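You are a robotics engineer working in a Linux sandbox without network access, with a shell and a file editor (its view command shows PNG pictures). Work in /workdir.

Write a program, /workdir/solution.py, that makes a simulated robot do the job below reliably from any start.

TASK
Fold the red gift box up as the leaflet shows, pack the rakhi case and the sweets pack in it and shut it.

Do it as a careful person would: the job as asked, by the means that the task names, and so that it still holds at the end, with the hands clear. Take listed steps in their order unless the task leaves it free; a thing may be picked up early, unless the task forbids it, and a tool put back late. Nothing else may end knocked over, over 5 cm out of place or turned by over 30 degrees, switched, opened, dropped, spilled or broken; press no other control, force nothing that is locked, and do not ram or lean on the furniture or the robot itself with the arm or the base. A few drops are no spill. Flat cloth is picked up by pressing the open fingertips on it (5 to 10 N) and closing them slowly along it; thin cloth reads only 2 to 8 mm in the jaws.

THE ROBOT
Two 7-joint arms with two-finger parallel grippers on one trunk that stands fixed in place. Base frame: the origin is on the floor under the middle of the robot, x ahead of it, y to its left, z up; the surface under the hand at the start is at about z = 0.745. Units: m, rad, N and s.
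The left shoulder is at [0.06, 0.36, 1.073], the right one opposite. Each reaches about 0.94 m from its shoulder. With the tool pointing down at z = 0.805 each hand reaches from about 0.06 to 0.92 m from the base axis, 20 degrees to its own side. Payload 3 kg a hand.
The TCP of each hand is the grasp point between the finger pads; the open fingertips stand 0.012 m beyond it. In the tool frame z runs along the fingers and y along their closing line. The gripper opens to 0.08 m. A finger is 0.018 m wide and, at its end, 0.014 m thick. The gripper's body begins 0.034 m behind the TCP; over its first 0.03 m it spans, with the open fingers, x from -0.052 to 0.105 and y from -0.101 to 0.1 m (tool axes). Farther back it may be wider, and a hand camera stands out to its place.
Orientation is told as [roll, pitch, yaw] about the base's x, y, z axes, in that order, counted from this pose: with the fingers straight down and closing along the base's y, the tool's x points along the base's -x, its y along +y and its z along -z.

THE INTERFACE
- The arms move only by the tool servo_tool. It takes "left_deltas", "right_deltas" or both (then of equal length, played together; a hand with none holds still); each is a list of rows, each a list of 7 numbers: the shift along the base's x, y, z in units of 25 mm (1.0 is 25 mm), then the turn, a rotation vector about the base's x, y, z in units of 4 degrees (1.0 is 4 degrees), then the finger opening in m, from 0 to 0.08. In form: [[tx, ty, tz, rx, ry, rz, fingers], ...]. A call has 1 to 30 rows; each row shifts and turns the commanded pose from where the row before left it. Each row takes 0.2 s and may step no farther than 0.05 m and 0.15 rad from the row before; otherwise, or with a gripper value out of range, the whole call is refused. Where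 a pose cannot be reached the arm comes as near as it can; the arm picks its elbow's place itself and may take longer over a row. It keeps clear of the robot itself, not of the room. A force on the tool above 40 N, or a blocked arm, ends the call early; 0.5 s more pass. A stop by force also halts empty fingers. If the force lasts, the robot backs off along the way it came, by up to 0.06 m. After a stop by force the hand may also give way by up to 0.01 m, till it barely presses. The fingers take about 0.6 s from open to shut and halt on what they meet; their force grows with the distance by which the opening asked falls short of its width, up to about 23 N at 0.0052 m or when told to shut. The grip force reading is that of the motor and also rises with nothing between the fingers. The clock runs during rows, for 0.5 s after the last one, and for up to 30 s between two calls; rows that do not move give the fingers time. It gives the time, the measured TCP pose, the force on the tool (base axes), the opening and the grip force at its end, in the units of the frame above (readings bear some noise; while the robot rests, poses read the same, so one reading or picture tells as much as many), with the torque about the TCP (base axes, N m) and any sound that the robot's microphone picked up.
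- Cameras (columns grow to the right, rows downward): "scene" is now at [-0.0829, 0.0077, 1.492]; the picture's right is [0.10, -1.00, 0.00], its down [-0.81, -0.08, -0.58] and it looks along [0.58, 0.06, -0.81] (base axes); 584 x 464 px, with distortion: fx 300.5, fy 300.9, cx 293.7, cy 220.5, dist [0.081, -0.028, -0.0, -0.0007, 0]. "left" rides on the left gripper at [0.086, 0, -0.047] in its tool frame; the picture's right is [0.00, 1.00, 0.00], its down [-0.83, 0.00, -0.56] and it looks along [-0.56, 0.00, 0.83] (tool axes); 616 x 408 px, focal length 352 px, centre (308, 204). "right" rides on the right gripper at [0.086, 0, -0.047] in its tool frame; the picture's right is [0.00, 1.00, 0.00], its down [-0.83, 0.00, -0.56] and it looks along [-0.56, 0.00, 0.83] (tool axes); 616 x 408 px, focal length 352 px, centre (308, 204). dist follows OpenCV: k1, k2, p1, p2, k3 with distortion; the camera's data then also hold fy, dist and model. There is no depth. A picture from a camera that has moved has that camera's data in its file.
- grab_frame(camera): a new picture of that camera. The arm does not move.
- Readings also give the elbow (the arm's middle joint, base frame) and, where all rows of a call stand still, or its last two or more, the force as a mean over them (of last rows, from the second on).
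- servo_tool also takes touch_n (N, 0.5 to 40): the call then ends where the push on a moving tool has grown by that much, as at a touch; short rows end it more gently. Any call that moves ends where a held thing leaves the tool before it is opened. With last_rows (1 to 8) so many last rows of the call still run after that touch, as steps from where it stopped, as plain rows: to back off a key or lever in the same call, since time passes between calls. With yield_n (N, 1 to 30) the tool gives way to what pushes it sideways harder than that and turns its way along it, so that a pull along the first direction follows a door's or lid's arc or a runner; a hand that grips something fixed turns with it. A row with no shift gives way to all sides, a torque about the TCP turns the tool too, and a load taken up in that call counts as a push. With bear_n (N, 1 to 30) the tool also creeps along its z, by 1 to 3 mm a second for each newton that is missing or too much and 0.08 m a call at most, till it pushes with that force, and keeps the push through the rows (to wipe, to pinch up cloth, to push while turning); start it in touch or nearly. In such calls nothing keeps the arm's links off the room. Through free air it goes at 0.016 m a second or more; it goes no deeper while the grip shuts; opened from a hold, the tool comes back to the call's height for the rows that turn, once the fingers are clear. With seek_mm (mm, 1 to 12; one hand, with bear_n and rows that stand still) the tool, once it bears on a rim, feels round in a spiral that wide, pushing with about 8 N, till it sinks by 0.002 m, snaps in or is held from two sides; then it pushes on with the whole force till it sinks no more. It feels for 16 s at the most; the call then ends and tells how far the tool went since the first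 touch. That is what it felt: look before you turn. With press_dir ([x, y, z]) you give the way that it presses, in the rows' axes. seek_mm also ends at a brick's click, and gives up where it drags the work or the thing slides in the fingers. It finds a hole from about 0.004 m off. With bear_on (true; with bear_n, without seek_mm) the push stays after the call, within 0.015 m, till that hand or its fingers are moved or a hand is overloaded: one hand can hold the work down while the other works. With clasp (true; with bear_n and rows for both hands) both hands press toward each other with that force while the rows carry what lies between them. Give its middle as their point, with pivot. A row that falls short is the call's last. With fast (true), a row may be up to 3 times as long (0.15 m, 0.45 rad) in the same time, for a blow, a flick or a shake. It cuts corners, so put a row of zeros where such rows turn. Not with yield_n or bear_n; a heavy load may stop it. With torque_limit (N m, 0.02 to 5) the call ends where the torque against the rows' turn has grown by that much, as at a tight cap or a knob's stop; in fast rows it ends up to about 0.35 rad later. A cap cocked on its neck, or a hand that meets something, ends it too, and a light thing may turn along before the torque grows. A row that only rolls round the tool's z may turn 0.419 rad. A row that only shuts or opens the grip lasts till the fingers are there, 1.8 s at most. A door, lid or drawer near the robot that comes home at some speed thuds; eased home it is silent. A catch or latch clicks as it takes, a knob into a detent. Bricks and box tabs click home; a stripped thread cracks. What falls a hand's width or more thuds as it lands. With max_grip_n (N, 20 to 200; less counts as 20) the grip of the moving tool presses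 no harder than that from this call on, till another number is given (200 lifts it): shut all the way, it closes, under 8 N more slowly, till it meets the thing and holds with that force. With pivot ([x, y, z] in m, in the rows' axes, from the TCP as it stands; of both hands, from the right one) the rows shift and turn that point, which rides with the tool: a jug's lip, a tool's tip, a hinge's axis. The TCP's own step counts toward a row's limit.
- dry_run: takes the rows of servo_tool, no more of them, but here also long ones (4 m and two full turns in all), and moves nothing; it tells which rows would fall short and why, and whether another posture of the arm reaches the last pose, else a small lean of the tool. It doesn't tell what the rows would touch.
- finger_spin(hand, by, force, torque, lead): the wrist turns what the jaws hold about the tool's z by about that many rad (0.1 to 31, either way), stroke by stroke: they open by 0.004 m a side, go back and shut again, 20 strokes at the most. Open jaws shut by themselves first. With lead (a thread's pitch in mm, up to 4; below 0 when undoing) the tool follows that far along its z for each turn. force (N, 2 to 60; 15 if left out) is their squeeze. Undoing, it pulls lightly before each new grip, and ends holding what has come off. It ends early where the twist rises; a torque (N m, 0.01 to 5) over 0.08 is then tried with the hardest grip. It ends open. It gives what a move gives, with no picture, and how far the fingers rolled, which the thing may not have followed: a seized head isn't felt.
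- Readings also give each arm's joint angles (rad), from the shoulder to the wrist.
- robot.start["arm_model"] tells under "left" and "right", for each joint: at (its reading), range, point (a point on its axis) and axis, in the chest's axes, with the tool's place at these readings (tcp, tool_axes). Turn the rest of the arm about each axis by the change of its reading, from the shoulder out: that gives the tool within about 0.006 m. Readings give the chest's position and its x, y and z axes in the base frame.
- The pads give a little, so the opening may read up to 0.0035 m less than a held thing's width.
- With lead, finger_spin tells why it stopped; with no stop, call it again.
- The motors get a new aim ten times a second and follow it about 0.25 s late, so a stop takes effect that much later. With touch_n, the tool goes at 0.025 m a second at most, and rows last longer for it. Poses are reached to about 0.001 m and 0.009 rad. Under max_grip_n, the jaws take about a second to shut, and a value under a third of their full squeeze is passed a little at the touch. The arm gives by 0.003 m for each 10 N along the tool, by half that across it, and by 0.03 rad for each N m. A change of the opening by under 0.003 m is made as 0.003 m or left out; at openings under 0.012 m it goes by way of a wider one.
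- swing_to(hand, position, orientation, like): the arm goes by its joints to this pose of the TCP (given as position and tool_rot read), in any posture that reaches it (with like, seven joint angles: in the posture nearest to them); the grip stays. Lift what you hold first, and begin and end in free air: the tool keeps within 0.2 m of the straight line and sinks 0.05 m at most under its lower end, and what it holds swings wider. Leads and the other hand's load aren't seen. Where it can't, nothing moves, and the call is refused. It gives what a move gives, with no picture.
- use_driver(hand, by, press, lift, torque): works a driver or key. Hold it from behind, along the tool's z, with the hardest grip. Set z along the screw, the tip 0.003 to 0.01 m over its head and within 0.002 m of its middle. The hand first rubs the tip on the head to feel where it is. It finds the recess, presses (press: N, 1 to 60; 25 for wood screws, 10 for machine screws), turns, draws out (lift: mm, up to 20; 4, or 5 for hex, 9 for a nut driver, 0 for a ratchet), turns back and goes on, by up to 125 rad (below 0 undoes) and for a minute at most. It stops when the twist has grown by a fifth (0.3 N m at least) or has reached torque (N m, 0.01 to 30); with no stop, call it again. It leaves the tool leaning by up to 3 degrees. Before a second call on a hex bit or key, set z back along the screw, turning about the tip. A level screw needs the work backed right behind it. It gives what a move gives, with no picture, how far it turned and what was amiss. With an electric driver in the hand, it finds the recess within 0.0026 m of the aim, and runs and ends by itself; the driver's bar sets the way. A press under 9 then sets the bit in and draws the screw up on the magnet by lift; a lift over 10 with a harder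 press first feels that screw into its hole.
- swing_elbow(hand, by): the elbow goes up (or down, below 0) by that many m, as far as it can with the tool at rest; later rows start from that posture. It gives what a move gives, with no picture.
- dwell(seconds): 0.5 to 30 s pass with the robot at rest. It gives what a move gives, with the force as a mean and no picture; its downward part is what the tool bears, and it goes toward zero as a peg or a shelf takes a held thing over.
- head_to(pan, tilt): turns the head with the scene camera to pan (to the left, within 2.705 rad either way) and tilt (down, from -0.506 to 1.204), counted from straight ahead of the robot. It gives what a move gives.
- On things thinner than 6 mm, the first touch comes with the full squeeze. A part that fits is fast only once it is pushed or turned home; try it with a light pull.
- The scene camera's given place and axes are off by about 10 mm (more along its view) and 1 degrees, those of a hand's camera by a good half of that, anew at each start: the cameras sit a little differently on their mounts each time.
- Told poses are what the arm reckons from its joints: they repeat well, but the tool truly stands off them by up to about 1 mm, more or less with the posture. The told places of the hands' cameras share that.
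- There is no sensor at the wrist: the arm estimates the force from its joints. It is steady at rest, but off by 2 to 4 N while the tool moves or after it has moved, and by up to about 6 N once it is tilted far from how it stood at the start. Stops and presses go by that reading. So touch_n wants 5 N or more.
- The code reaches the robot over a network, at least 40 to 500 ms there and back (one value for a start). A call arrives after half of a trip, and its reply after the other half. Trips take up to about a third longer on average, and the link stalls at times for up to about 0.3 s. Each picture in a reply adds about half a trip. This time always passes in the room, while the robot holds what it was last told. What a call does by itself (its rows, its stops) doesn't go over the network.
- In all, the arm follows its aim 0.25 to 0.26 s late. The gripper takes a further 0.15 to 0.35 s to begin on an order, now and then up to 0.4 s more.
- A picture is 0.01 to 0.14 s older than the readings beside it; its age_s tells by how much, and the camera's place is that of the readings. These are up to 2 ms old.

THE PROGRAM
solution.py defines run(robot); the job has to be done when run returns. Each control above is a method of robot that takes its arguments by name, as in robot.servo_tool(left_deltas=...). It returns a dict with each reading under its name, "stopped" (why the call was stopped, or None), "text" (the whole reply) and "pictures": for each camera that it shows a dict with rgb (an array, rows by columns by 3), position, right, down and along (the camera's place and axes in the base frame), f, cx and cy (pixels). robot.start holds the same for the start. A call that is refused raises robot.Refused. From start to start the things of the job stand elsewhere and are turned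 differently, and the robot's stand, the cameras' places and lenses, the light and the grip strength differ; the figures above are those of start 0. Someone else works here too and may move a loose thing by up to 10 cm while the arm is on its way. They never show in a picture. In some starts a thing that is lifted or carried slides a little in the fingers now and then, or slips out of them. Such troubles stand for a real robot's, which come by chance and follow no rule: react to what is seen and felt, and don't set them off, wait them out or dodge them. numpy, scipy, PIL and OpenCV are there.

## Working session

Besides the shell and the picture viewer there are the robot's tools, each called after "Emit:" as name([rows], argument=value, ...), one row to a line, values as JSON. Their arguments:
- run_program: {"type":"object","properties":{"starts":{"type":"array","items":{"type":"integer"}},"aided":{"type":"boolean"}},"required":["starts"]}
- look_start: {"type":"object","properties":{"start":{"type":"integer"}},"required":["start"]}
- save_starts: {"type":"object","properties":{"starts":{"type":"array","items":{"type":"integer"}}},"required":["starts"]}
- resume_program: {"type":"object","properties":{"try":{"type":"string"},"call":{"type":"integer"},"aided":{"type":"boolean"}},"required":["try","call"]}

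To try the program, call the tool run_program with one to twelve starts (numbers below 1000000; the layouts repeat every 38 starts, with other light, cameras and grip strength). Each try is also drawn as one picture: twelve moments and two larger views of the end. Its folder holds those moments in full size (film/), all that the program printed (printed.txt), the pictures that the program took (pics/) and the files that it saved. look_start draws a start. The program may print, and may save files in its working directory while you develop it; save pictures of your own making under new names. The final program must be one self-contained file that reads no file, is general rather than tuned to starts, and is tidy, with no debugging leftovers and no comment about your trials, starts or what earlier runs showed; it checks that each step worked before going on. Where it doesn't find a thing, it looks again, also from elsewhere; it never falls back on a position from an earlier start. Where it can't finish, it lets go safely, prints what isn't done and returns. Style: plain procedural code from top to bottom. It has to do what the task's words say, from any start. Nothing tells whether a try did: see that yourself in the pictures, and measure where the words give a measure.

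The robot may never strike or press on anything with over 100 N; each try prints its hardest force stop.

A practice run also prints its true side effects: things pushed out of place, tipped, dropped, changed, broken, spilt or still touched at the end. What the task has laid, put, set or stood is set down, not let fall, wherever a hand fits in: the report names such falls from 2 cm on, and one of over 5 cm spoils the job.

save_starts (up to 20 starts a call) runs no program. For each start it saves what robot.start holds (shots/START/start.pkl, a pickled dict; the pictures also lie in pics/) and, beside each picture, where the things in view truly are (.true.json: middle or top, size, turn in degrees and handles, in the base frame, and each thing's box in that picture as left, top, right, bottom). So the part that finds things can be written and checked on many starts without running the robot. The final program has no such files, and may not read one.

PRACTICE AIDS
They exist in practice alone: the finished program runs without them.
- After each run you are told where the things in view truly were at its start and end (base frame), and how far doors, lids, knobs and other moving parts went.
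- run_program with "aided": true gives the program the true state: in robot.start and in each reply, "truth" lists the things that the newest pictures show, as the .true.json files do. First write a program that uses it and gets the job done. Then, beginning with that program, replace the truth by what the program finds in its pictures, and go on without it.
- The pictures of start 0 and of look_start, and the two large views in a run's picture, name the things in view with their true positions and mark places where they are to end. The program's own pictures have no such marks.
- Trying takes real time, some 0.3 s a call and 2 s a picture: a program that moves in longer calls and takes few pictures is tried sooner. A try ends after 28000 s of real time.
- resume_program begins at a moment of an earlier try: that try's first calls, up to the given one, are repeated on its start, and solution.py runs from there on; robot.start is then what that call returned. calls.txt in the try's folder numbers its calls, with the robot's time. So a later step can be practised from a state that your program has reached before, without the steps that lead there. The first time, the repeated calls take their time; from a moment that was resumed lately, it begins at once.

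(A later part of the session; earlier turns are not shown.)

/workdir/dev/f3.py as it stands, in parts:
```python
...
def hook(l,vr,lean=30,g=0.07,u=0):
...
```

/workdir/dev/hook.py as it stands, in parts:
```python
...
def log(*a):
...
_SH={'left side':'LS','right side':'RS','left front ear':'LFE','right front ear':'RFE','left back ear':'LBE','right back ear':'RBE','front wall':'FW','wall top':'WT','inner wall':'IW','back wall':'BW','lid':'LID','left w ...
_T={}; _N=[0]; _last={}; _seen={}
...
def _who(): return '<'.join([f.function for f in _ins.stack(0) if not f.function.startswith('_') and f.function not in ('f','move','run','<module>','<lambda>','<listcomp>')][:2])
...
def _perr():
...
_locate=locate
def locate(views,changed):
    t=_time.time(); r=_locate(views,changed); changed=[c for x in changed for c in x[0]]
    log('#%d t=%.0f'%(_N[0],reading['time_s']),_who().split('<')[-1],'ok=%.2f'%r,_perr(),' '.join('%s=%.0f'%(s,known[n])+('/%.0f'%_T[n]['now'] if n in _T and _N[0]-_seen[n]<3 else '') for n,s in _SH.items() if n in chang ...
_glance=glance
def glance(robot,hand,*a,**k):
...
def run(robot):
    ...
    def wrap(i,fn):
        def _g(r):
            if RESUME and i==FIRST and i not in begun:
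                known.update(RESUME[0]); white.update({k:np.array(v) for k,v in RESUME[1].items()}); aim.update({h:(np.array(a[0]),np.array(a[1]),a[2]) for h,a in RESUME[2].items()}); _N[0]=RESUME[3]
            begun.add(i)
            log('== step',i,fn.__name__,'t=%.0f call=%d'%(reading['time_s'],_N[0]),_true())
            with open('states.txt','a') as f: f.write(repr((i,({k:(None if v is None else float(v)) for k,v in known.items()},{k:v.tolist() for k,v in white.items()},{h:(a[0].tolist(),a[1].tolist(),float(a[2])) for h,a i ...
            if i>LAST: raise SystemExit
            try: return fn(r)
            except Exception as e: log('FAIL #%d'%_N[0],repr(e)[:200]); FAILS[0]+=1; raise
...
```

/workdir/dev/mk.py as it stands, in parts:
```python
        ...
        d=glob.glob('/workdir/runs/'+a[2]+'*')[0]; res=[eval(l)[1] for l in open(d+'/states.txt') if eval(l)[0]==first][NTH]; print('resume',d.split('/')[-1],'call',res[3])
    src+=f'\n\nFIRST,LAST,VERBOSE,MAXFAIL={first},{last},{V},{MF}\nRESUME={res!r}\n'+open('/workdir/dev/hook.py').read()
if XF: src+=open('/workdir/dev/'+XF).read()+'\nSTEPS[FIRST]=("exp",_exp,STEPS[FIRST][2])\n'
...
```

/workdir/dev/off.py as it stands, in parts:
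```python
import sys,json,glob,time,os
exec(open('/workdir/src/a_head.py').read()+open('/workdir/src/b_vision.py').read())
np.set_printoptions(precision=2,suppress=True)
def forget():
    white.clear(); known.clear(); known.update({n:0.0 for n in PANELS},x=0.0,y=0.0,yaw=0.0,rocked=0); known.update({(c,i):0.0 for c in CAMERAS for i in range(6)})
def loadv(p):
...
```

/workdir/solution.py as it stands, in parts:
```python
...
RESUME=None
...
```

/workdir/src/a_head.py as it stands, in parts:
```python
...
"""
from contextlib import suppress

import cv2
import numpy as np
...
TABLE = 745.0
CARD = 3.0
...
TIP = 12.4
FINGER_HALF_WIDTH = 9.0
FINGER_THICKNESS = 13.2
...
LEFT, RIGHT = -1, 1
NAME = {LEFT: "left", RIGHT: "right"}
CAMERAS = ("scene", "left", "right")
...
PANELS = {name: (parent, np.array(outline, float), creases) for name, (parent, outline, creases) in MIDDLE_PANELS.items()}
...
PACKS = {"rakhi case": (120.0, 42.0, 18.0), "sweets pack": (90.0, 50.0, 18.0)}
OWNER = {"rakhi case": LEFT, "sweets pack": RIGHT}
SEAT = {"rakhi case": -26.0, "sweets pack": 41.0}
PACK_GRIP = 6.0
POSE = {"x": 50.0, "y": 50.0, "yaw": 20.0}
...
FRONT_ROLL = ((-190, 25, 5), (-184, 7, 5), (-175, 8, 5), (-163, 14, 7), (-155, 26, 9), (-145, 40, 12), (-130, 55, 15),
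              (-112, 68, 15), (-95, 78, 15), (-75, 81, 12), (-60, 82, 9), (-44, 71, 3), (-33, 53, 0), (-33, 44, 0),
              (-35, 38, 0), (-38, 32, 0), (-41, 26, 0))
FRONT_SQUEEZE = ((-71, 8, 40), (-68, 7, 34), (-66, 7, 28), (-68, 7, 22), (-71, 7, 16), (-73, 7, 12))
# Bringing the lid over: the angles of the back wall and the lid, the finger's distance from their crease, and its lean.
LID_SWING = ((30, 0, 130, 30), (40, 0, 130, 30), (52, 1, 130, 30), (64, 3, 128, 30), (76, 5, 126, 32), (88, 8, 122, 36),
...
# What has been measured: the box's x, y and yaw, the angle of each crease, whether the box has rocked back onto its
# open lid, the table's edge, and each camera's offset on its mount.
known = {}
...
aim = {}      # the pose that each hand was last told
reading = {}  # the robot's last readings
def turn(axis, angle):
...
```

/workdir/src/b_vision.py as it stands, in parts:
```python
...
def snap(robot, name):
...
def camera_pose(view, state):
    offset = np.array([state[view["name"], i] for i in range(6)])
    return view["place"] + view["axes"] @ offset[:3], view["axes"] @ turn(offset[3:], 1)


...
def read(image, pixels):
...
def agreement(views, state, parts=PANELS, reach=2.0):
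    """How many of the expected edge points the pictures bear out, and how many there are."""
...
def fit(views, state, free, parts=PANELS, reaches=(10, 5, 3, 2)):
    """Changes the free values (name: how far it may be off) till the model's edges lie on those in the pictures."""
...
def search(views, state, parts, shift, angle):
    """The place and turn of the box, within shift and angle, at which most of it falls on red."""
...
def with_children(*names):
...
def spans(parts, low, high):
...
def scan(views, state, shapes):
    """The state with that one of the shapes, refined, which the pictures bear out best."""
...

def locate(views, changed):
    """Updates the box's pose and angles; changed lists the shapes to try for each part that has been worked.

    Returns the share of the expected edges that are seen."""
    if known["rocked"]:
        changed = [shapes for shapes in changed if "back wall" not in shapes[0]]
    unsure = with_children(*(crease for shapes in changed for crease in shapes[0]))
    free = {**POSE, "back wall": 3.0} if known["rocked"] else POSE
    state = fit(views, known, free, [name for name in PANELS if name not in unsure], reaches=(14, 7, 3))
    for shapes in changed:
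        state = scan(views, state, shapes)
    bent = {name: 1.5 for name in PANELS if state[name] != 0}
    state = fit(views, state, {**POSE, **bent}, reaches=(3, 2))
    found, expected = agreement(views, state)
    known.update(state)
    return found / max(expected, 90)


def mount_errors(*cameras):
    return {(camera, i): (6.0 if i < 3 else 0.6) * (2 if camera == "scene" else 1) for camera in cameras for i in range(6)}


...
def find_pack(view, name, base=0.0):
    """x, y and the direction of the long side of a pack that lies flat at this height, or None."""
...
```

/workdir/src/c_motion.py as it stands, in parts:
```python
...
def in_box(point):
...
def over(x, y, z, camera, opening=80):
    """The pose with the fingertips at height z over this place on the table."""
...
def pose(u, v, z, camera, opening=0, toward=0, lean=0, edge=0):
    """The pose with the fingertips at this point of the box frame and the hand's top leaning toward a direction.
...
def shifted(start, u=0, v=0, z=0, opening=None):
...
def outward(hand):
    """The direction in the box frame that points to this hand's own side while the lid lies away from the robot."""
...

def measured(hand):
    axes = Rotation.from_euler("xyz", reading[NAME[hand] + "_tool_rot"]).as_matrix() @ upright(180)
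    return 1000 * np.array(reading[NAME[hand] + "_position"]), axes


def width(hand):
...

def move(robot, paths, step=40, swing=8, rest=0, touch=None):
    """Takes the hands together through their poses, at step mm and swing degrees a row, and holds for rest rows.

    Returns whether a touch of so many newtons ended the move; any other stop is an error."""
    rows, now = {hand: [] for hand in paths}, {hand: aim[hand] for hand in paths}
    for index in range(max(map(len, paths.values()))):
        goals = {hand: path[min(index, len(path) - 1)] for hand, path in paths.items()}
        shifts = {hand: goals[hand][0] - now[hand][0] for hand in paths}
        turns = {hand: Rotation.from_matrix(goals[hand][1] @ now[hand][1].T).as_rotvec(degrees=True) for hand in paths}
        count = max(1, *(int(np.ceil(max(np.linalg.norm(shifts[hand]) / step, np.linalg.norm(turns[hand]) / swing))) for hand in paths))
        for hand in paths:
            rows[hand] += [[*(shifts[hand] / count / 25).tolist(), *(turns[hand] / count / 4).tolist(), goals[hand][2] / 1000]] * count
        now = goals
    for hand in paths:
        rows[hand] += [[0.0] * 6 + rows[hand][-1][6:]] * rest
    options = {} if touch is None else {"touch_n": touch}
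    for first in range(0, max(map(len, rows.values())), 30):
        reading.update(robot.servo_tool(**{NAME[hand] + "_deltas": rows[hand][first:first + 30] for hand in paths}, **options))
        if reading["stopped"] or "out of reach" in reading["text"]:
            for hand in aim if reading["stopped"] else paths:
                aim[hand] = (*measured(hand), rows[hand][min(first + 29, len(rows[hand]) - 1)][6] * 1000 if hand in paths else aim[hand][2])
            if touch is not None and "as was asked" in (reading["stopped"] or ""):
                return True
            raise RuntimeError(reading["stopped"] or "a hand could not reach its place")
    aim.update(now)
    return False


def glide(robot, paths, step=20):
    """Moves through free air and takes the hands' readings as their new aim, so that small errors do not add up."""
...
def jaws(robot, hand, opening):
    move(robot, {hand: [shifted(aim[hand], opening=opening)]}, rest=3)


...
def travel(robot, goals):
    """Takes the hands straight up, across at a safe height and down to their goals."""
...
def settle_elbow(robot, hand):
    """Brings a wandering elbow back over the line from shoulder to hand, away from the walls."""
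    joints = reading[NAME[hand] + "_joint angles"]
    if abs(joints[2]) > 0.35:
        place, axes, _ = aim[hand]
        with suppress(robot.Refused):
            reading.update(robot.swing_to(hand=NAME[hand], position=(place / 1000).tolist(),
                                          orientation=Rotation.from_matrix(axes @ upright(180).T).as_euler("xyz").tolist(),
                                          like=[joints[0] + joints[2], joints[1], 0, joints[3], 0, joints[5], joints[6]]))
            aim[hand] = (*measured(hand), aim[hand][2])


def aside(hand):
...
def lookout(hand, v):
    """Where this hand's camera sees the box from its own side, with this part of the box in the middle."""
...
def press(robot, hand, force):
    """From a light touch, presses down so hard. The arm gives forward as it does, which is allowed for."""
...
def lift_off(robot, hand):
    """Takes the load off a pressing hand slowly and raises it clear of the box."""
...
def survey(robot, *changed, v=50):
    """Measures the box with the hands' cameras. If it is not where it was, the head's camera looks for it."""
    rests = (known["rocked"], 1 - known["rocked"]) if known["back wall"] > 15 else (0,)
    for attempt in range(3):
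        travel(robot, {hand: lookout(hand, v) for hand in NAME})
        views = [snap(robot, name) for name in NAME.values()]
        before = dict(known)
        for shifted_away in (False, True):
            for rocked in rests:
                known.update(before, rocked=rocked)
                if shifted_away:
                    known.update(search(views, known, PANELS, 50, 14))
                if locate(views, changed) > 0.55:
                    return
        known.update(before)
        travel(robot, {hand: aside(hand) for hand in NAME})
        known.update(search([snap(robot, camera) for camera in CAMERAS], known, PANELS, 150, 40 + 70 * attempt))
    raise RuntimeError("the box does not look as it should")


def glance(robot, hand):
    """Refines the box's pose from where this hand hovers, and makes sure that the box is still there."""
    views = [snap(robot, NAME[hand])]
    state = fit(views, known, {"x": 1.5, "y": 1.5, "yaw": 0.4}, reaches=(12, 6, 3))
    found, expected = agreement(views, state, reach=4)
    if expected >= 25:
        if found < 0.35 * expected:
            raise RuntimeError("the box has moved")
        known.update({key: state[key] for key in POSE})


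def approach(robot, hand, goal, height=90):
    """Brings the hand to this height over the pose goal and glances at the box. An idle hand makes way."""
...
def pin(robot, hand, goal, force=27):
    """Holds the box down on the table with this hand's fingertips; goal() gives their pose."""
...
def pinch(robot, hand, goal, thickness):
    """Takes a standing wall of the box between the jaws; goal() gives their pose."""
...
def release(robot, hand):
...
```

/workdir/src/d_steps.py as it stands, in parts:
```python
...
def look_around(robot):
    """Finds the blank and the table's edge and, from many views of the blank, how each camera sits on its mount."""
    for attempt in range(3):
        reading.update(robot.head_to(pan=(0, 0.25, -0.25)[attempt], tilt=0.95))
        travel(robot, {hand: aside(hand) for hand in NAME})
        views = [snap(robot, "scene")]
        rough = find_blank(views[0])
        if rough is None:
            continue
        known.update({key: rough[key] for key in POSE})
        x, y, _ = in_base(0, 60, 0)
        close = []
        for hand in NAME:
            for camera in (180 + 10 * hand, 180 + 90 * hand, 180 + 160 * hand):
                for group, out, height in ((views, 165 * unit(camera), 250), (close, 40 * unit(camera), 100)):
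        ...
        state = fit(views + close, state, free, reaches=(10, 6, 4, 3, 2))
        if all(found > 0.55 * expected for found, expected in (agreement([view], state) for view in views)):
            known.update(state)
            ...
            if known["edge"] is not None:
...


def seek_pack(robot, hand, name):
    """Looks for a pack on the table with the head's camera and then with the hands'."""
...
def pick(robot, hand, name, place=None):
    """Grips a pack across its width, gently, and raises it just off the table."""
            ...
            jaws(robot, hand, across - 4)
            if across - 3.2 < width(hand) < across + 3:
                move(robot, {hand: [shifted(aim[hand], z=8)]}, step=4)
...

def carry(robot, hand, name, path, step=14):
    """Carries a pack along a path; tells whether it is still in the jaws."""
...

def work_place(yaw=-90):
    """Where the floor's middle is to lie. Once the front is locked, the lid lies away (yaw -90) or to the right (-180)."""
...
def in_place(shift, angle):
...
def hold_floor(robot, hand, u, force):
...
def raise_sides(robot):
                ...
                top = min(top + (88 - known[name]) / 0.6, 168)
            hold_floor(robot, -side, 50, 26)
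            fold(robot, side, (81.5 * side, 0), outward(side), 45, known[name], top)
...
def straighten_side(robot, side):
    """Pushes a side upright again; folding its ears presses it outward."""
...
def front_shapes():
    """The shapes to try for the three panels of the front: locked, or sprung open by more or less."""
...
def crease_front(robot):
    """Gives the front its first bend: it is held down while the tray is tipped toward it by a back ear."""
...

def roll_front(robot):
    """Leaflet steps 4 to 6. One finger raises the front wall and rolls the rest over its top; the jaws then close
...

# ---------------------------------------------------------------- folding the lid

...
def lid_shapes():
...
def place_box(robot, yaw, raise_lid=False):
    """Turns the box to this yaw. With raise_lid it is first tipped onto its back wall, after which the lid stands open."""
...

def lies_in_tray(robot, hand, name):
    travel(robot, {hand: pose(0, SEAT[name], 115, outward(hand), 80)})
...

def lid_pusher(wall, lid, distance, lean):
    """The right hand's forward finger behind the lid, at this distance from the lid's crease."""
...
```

```bash
cd /workdir && python3 - <<'EOF'
def edit(p,*pairs):
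    s=open(p).read()
    for a,b in pairs:
        assert s.count(a)==1,(p,a,s.count(a))
        s=s.replace(a,b)
    open(p,'w').write(s)
def between(p,a,b,new):
    s=open(p).read(); i=s.index(a); j=s.index(b,i); open(p,'w').write(s[:i]+new+s[j:])
open('dev/ed.py','w').write('''def edit(p,*pairs):
    p='/workdir/src/'+p; s=open(p).read()
    for a,b in pairs:
        assert s.count(a)==1,(p,a,s.count(a))
        s=s.replace(a,b)
    open(p,'w').write(s)
def between(p,a,b,new):
    p='/workdir/src/'+p; s=open(p).read(); i=s.index(a); j=s.index(b,i) if b else len(s); open(p,'w').write(s[:i]+new+s[j:])
''')
edit('src/a_head.py',
('SEAT = {"rakhi case": -26.0, "sweets pack": 41.0}','SEAT = {"rakhi case": -10.0, "sweets pack": 37.0}'),
('''FRONT_SQUEEZE = ((-71, 8, 40), (-68, 7, 34), (-66, 7, 28), (-68, 7, 22), (-71, 7, 16), (-73, 7, 12))
''','''FRONT_SQUEEZE = ((-71, 8, 40), (-68, 7, 34), (-66, 7, 28), (-68, 7, 22), (-71, 7, 16), (-73, 7, 12.5))
# Rolling a front that has sprung open: v and z of the edge of the finger behind the wall, and the hand's lean.
FRONT_REROLL = ((-128, 62, 30), (-124, 30, 30), (-106, 31, 30), (-92, 37, 30), (-79, 39, 30), (-79, 37, 15), (-80, 32, 0),
                (-86, 26, 0), (-88, 16, 0))
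'''),
('''# open lid, the table's edge, and each camera's offset on its mount.''','''# open lid, how many tabs have clicked home, the table's edge, and the offsets of each camera on its mount and of its arm.'''))
edit('src/b_vision.py',
('''    offset = np.array([state[view["name"], i] for i in range(6)])
    return view["place"] + view["axes"] @ offset[:3], view["axes"] @ turn(offset[3:], 1)''',
'''    offset = np.array([state[view["name"], i] for i in range(9)])
    return view["place"] + view["axes"] @ offset[:3] + offset[6:], view["axes"] @ turn(offset[3:6], 1)'''),
('''    return {(camera, i): (6.0 if i < 3 else 0.6) * (2 if camera == "scene" else 1) for camera in cameras for i in range(6)}''',
'''    """How far each camera may be shifted and turned on its mount, and how far its arm may stand off its readings."""
    return {(camera, i): (6.0, 0.6, 1.0)[i // 3] * (2 if camera == "scene" else 1) for camera in cameras for i in range(9)}'''))
edit('src/e_run.py',('for i in range(6)})','for i in range(9)})'),('rocked=0)','rocked=0, clicks=0)'))
edit('src/c_motion.py',
('''def measured(hand):''','''def arm_offset(hand):
    return np.array([known[NAME[hand], i] for i in (6, 7, 8)])


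def measured(hand):'''),
('''_position"]), axes''','''_position"]) + arm_offset(hand), axes'''),
('position=(place / 1000).tolist()','position=((place - arm_offset(hand)) / 1000).tolist()'),
('rest=0, touch=None):','rest=0, touch=None, loose=False):'),
('''    Returns whether a touch of so many newtons ended the move; any other stop is an error."""''',
'''    Returns whether a touch of so many newtons ended the move or, with loose, a thing that gave way in the jaws.
    Any other stop is an error."""'''),
('''        if reading["stopped"] or "out of reach" in reading["text"]:
            for hand in aim if reading["stopped"] else paths:''','''        known["clicks"] += reading["text"].count("click")
        stop = reading["stopped"] or ""
        if stop or "out of reach" in reading["text"]:
            for hand in aim if stop else paths:'''),
('''            if touch is not None and "as was asked" in (reading["stopped"] or ""):
                return True
            raise RuntimeError(reading["stopped"] or "a hand''','''            if "as was asked" in stop or (loose and "left the tool" in stop):
                return True
            raise RuntimeError(stop or "a hand'''),
('''opening=opening)]}, rest=3)''','''opening=opening)]}, rest=3, loose=True)'''))
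between('src/c_motion.py','    rests = (known["rocked"]','def glance','''    rests = (known["rocked"], 1 - known["rocked"]) if known["back wall"] > 15 else (0,)
    for attempt in range(3):
        travel(robot, {hand: lookout(hand, v) for hand in NAME})
        views = [snap(robot, name) for name in NAME.values()]
        fits = []
        for shifted_away, rocked in product((False, True), rests):
            state = {**known, "rocked": rocked}
            fits.append(locate(views, search(views, state, PANELS, 50, 14) if shifted_away else state, changed))
            if fits[-1][0] > 0.8:
                break
        share, state = max(fits, key=lambda found: found[0])
        if share > (0.72, 0.65, 0.55)[attempt]:
            known.update(state)
            return
        travel(robot, {hand: aside(hand) for hand in NAME})
        known.update(search([snap(robot, camera) for camera in CAMERAS], known, PANELS, 150, 40 + 70 * attempt))
    raise RuntimeError("the box does not look as it should")


''')
edit('src/a_head.py',('from contextlib import suppress\n','from contextlib import suppress\nfrom itertools import product\n'))
between('src/b_vision.py','def locate(','def mount_errors','''def locate(views, state, changed):
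    """Fits the box's pose and angles; changed lists the shapes to try for each part that has been worked.

    Returns the share of the expected edges that are seen, and the new state."""
    if state["rocked"]:
        changed = [shapes for shapes in changed if "back wall" not in shapes[0]]
    unsure = with_children(*(crease for shapes in changed for crease in shapes[0]))
    free = {**POSE, "back wall": 3.0} if state["rocked"] else POSE
    state = fit(views, state, free, [name for name in PANELS if name not in unsure], reaches=(14, 7, 3))
    for shapes in changed:
        state = scan(views, state, shapes)
    bent = {name: 1.5 for name in PANELS if state[name] != 0}
    state = fit(views, state, {**POSE, **bent}, reaches=(3, 2))
    found, expected = agreement(views, state)
    return found / max(expected, 90), state


''')
edit('src/d_steps.py',('found > 0.55 * expected','found > 0.45 * expected'),('hold_floor(robot, -side, 50, 26)','hold_floor(robot, -side, 50, 22)'))
between('src/d_steps.py','def roll_front(robot):','# ---------------------------------------------------------------- folding the lid','''def roll_over(robot):
    """One finger raises the front wall and rolls the rest over its top; the jaws then close on both walls."""
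    for side in NAME:
        if known[NAME[side] + " side"] < 85:
            pin(robot, -side, lambda: pose(-58 * side, 85, CARD, outward(-side), 80), force=22)
            straighten_side(robot, side)
            lift_off(robot, -side)
    pin(robot, LEFT, lambda: pose(-66, 85, CARD, 180, 80, 180, 12, FINGER_HALF_WIDTH))
    stages, edge = (FRONT_REROLL, 20) if known["wall top"] + known["inner wall"] > 75 else (FRONT_ROLL, -20 - FINGER_THICKNESS)

    def path():
        return [pose(60, v, z, 0, 40, -90, lean, edge) for v, z, lean in stages]

    approach(robot, RIGHT, path()[0], 70)
    glide(robot, {RIGHT: path()[:1]})
    move(robot, {RIGHT: path()[1:]}, step=5)
    for v, z, opening in FRONT_SQUEEZE:
        move(robot, {RIGHT: [pose(60, v, z, 0, opening)]}, step=4, rest=2, loose=True)
    lift_off(robot, LEFT)


def press_tabs_home(robot):
    """With both walls between the right hand's jaws, the left hand presses on their top."""
    top = pose(-58, -72, 50, 180)
    glide(robot, {LEFT: [shifted(top, z=80), shifted(top, z=12)]})
    move(robot, {LEFT: [top]}, step=4)
    press(robot, LEFT, 15)
    jaws(robot, RIGHT, 0)
    jaws(robot, RIGHT, 14)
    press(robot, LEFT, 12)
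    release(robot, RIGHT)
    lift_off(robot, LEFT)


def roll_front(robot):
    """Leaflet steps 4 to 6. The front is locked when it stands upright and both tabs have been heard to click."""
    for attempt in range(6):
        if known["front wall"] > 84 and known["clicks"] >= (2 if attempt < 4 else 0):
            return
        if known["front wall"] < 10:
            crease_front(robot)
            continue
        if known["front wall"] > 84:
            pinch(robot, RIGHT, lambda: pose(60, -73, 7, 0, 32), 9.7)
            jaws(robot, RIGHT, 12.5)
            travel(robot, {LEFT: pose(-80, -72, 150, 180)})
        else:
            known["clicks"] = 0
            roll_over(robot)
        press_tabs_home(robot)
        survey(robot, front_shapes(), *spans("side", 65, 95), v=0)
    raise RuntimeError("the front wall does not lock")


''')
between('src/d_steps.py','def carry(','def work_place','''def holds(hand, name):
    return PACKS[name][1] - 3.2 < width(hand) < PACKS[name][1] + 3


def carry(robot, hand, name, path):
    """Carries a pack along a path; tells whether it is still in the jaws."""
    move(robot, {hand: [(place, axes, PACKS[name][1] - 4) for place, axes, _ in path]}, step=14, swing=5, loose=True)
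    return holds(hand, name)


def set_down(robot, hand, height):
    """Lowers a pack till it bears on something, at most to this height; returns how far above that it stands."""
    place, axes, opening = aim[hand]
    goal = TABLE + height + PACK_GRIP + TIP
    move(robot, {hand: [(np.append(place[:2], goal - 0.5), axes, opening)]}, step=4, touch=8, loose=True)
    return aim[hand][0][2] - goal


def clear_table(robot):
    """Sets each pack down far out on its own side, unless it lies there already."""
    for name, hand in OWNER.items():
        for attempt in range(5):
            place = seek_pack(robot, hand, name)
            spot = (max(known["edge"] + 120, 440), -375 * hand)
            if -hand * place[1] > 345 and place[0] < spot[0] + 70:
                break
            pick(robot, hand, name, place)
            if carry(robot, hand, name, [over(*spot, PACK_GRIP + 8, 180)]):
                set_down(robot, hand, 0)
            jaws(robot, hand, 80)
        else:
            raise RuntimeError(f"the {name} cannot be moved out of the way")


''')
edit('src/d_steps.py',('            if across - 3.2 < width(hand) < across + 3:','            if holds(hand, name):'))
between('src/d_steps.py','def lies_in_tray(','def lid_pusher','''def seat_in_tray(robot, hand, name):
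    """u of the middle and v of the back of a pack that lies flat on the box's floor, or None."""
    travel(robot, {hand: pose(0, SEAT[name], 115, outward(hand), 80), -hand: aside(-hand)})
    place = find_pack(snap(robot, NAME[hand]), name, CARD)
    if place is None:
        return None
    u, v, _ = in_box(np.array([place[0], place[1], TABLE]))
    half = np.abs(turn(Z, place[2] - known["yaw"])) @ PACKS[name] / 2
    return (u, v + half[1]) if abs(u) + half[0] < 76 and -64 < v - half[1] and v + half[1] < 76 else None


def put_in_tray(robot, hand, name):
    """Carries a pack low over the table, just over a side wall, and sets it down on the box's floor.

    If it does not go down there, it is set down beside the box again."""
    length, across, _ = PACKS[name]
    beside = 110 + length / 2

    def held(u, z):
        return pose(hand * u, SEAT[name], PACK_GRIP + z, outward(hand), across - 4)

    pick(robot, hand, name)
    seated = False
    with suppress(RuntimeError):
        if carry(robot, hand, name, [held(beside + 30, 8), held(beside, 8)]):
            glance(robot, hand)
            seated = carry(robot, hand, name, [held(beside, 52), held(0, 52)]) and set_down(robot, hand, CARD) < 8
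    if holds(hand, name) and not seated:
        height = 54 if aim[hand][0][2] > TABLE + 32 else 8
        if carry(robot, hand, name, [(np.append(aim[hand][0][:2], held(0, height)[0][2]), *aim[hand][1:]), held(beside + 90, height)]):
            set_down(robot, hand, 0)
    jaws(robot, hand, across + 6)
    move(robot, {hand: [shifted(aim[hand], z=50)]}, step=12)


def push_forward(robot, hand, u, back):
    """Slides the pack whose back stands at v = back toward the front wall, to make room behind it."""
    def fingers(v, z):
        return pose(u, v + FINGER_THICKNESS, z, outward(hand))

    glide(robot, {hand: [fingers(back + 7, 100), fingers(back + 7, 35)]})
    if not move(robot, {hand: [fingers(back + 7, 9)]}, step=5, touch=8):
        move(robot, {hand: [fingers(-12, 9), fingers(-6, 9)]}, step=4)
    move(robot, {hand: [shifted(aim[hand], z=50)]}, step=12)


def pack_all(robot):
    """Lays the rakhi case along the front wall and the sweets behind it."""
    for name, hand in OWNER.items():
        for attempt in range(7):
            seat = seat_in_tray(robot, hand, name)
            if seat is None:
                put_in_tray(robot, hand, name)
            elif name == "rakhi case" and seat[1] > -4:
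                push_forward(robot, hand, *seat)
            else:
                break
            survey(robot, *lid_shapes(), v=100)
            if not in_place(35, 10):
                place_box(robot, -90)
        else:
            raise RuntimeError(f"the {name} does not lie in the box")


''')
s=open('dev/hook.py').read()
a=s.index('def locate(views,changed):'); b=s.index('_glance=glance')
s=s[:a]+'''def locate(views,state,changed):
    t=_time.time(); r,st=_locate(views,state,changed); changed=[c for x in changed for c in x[0]]; keep=dict(known); known.update(st)
    log('#%d t=%.0f'%(_N[0],reading['time_s']),_who().split('<')[-1],'ok=%.2f'%r,_perr(),' '.join('%s=%.0f'%(s,known[n])+('/%.0f'%_T[n]['now'] if n in _T and _N[0]-_seen[n]<3 else '') for n,s in _SH.items() if n in changed or (n in _T and _N[0]-_seen[n]<3 and abs(_T[n]['now']-known[n])>7)),'%.1fs'%(_time.time()-t)); known.update(keep); return r,st
'''+s[b:]
s=s.replace("known.update(RESUME[0]);","known.update(RESUME[0]);")
open('dev/hook.py','w').write(s)
EOF
sed -i 's/for i in range(6)})/for i in range(9)})/' dev/off.py
cat > dev/x1.py <<'EOF'

def _exp(robot):
    global FRONT_SQUEEZE
    if not known.get('did'):
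        known['did']=1
        crease_front(robot); full=FRONT_SQUEEZE; FRONT_SQUEEZE=full[:3]
        roll_over(robot); FRONT_SQUEEZE=full
        raise RuntimeError('deliberate')
    roll_front(robot)
EOF
python3 dev/mk.py 5 5 073_start13 -x x1.py -v roll_over,press,jaws
```

```text
resume 073_start13 call 246
```

```bash
cd /workdir && wc -l src/* dev/*.py
```

```text
    98 src/a_head.py
   319 src/b_vision.py
   271 src/c_motion.py
   586 src/d_steps.py
    65 src/e_run.py
    17 dev/e1.py
    20 dev/e10.py
     7 dev/e11.py
     5 dev/e12.py
    20 dev/e13.py
     7 dev/e14.py
     9 dev/e15.py
     4 dev/e16.py
    17 dev/e17.py
    15 dev/e18.py
    18 dev/e19.py
    31 dev/e2.py
    13 dev/e20.py
     8 dev/e21.py
     6 dev/e22.py
     8 dev/e23.py
    11 dev/e24.py
    13 dev/e25.py
     6 dev/e26.py
     4 dev/e27.py
    14 dev/e28.py
    30 dev/e3.py
    33 dev/e4.py
    31 dev/e5.py
    21 dev/e6.py
    29 dev/e7.py
    22 dev/e8.py
    25 dev/e9.py
     8 dev/ed.py
    79 dev/f1.py
    89 dev/f2.py
    34 dev/f3.py
    10 dev/fk.py
    21 dev/geo.py
   111 dev/hook.py
    17 dev/lib0.py
   106 dev/lib1.py
    18 dev/mk.py
     6 dev/mont.py
    13 dev/off.py
    27 dev/ortho.py
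     9 dev/x1.py
    50 dev/x2.py
  2381 total
```

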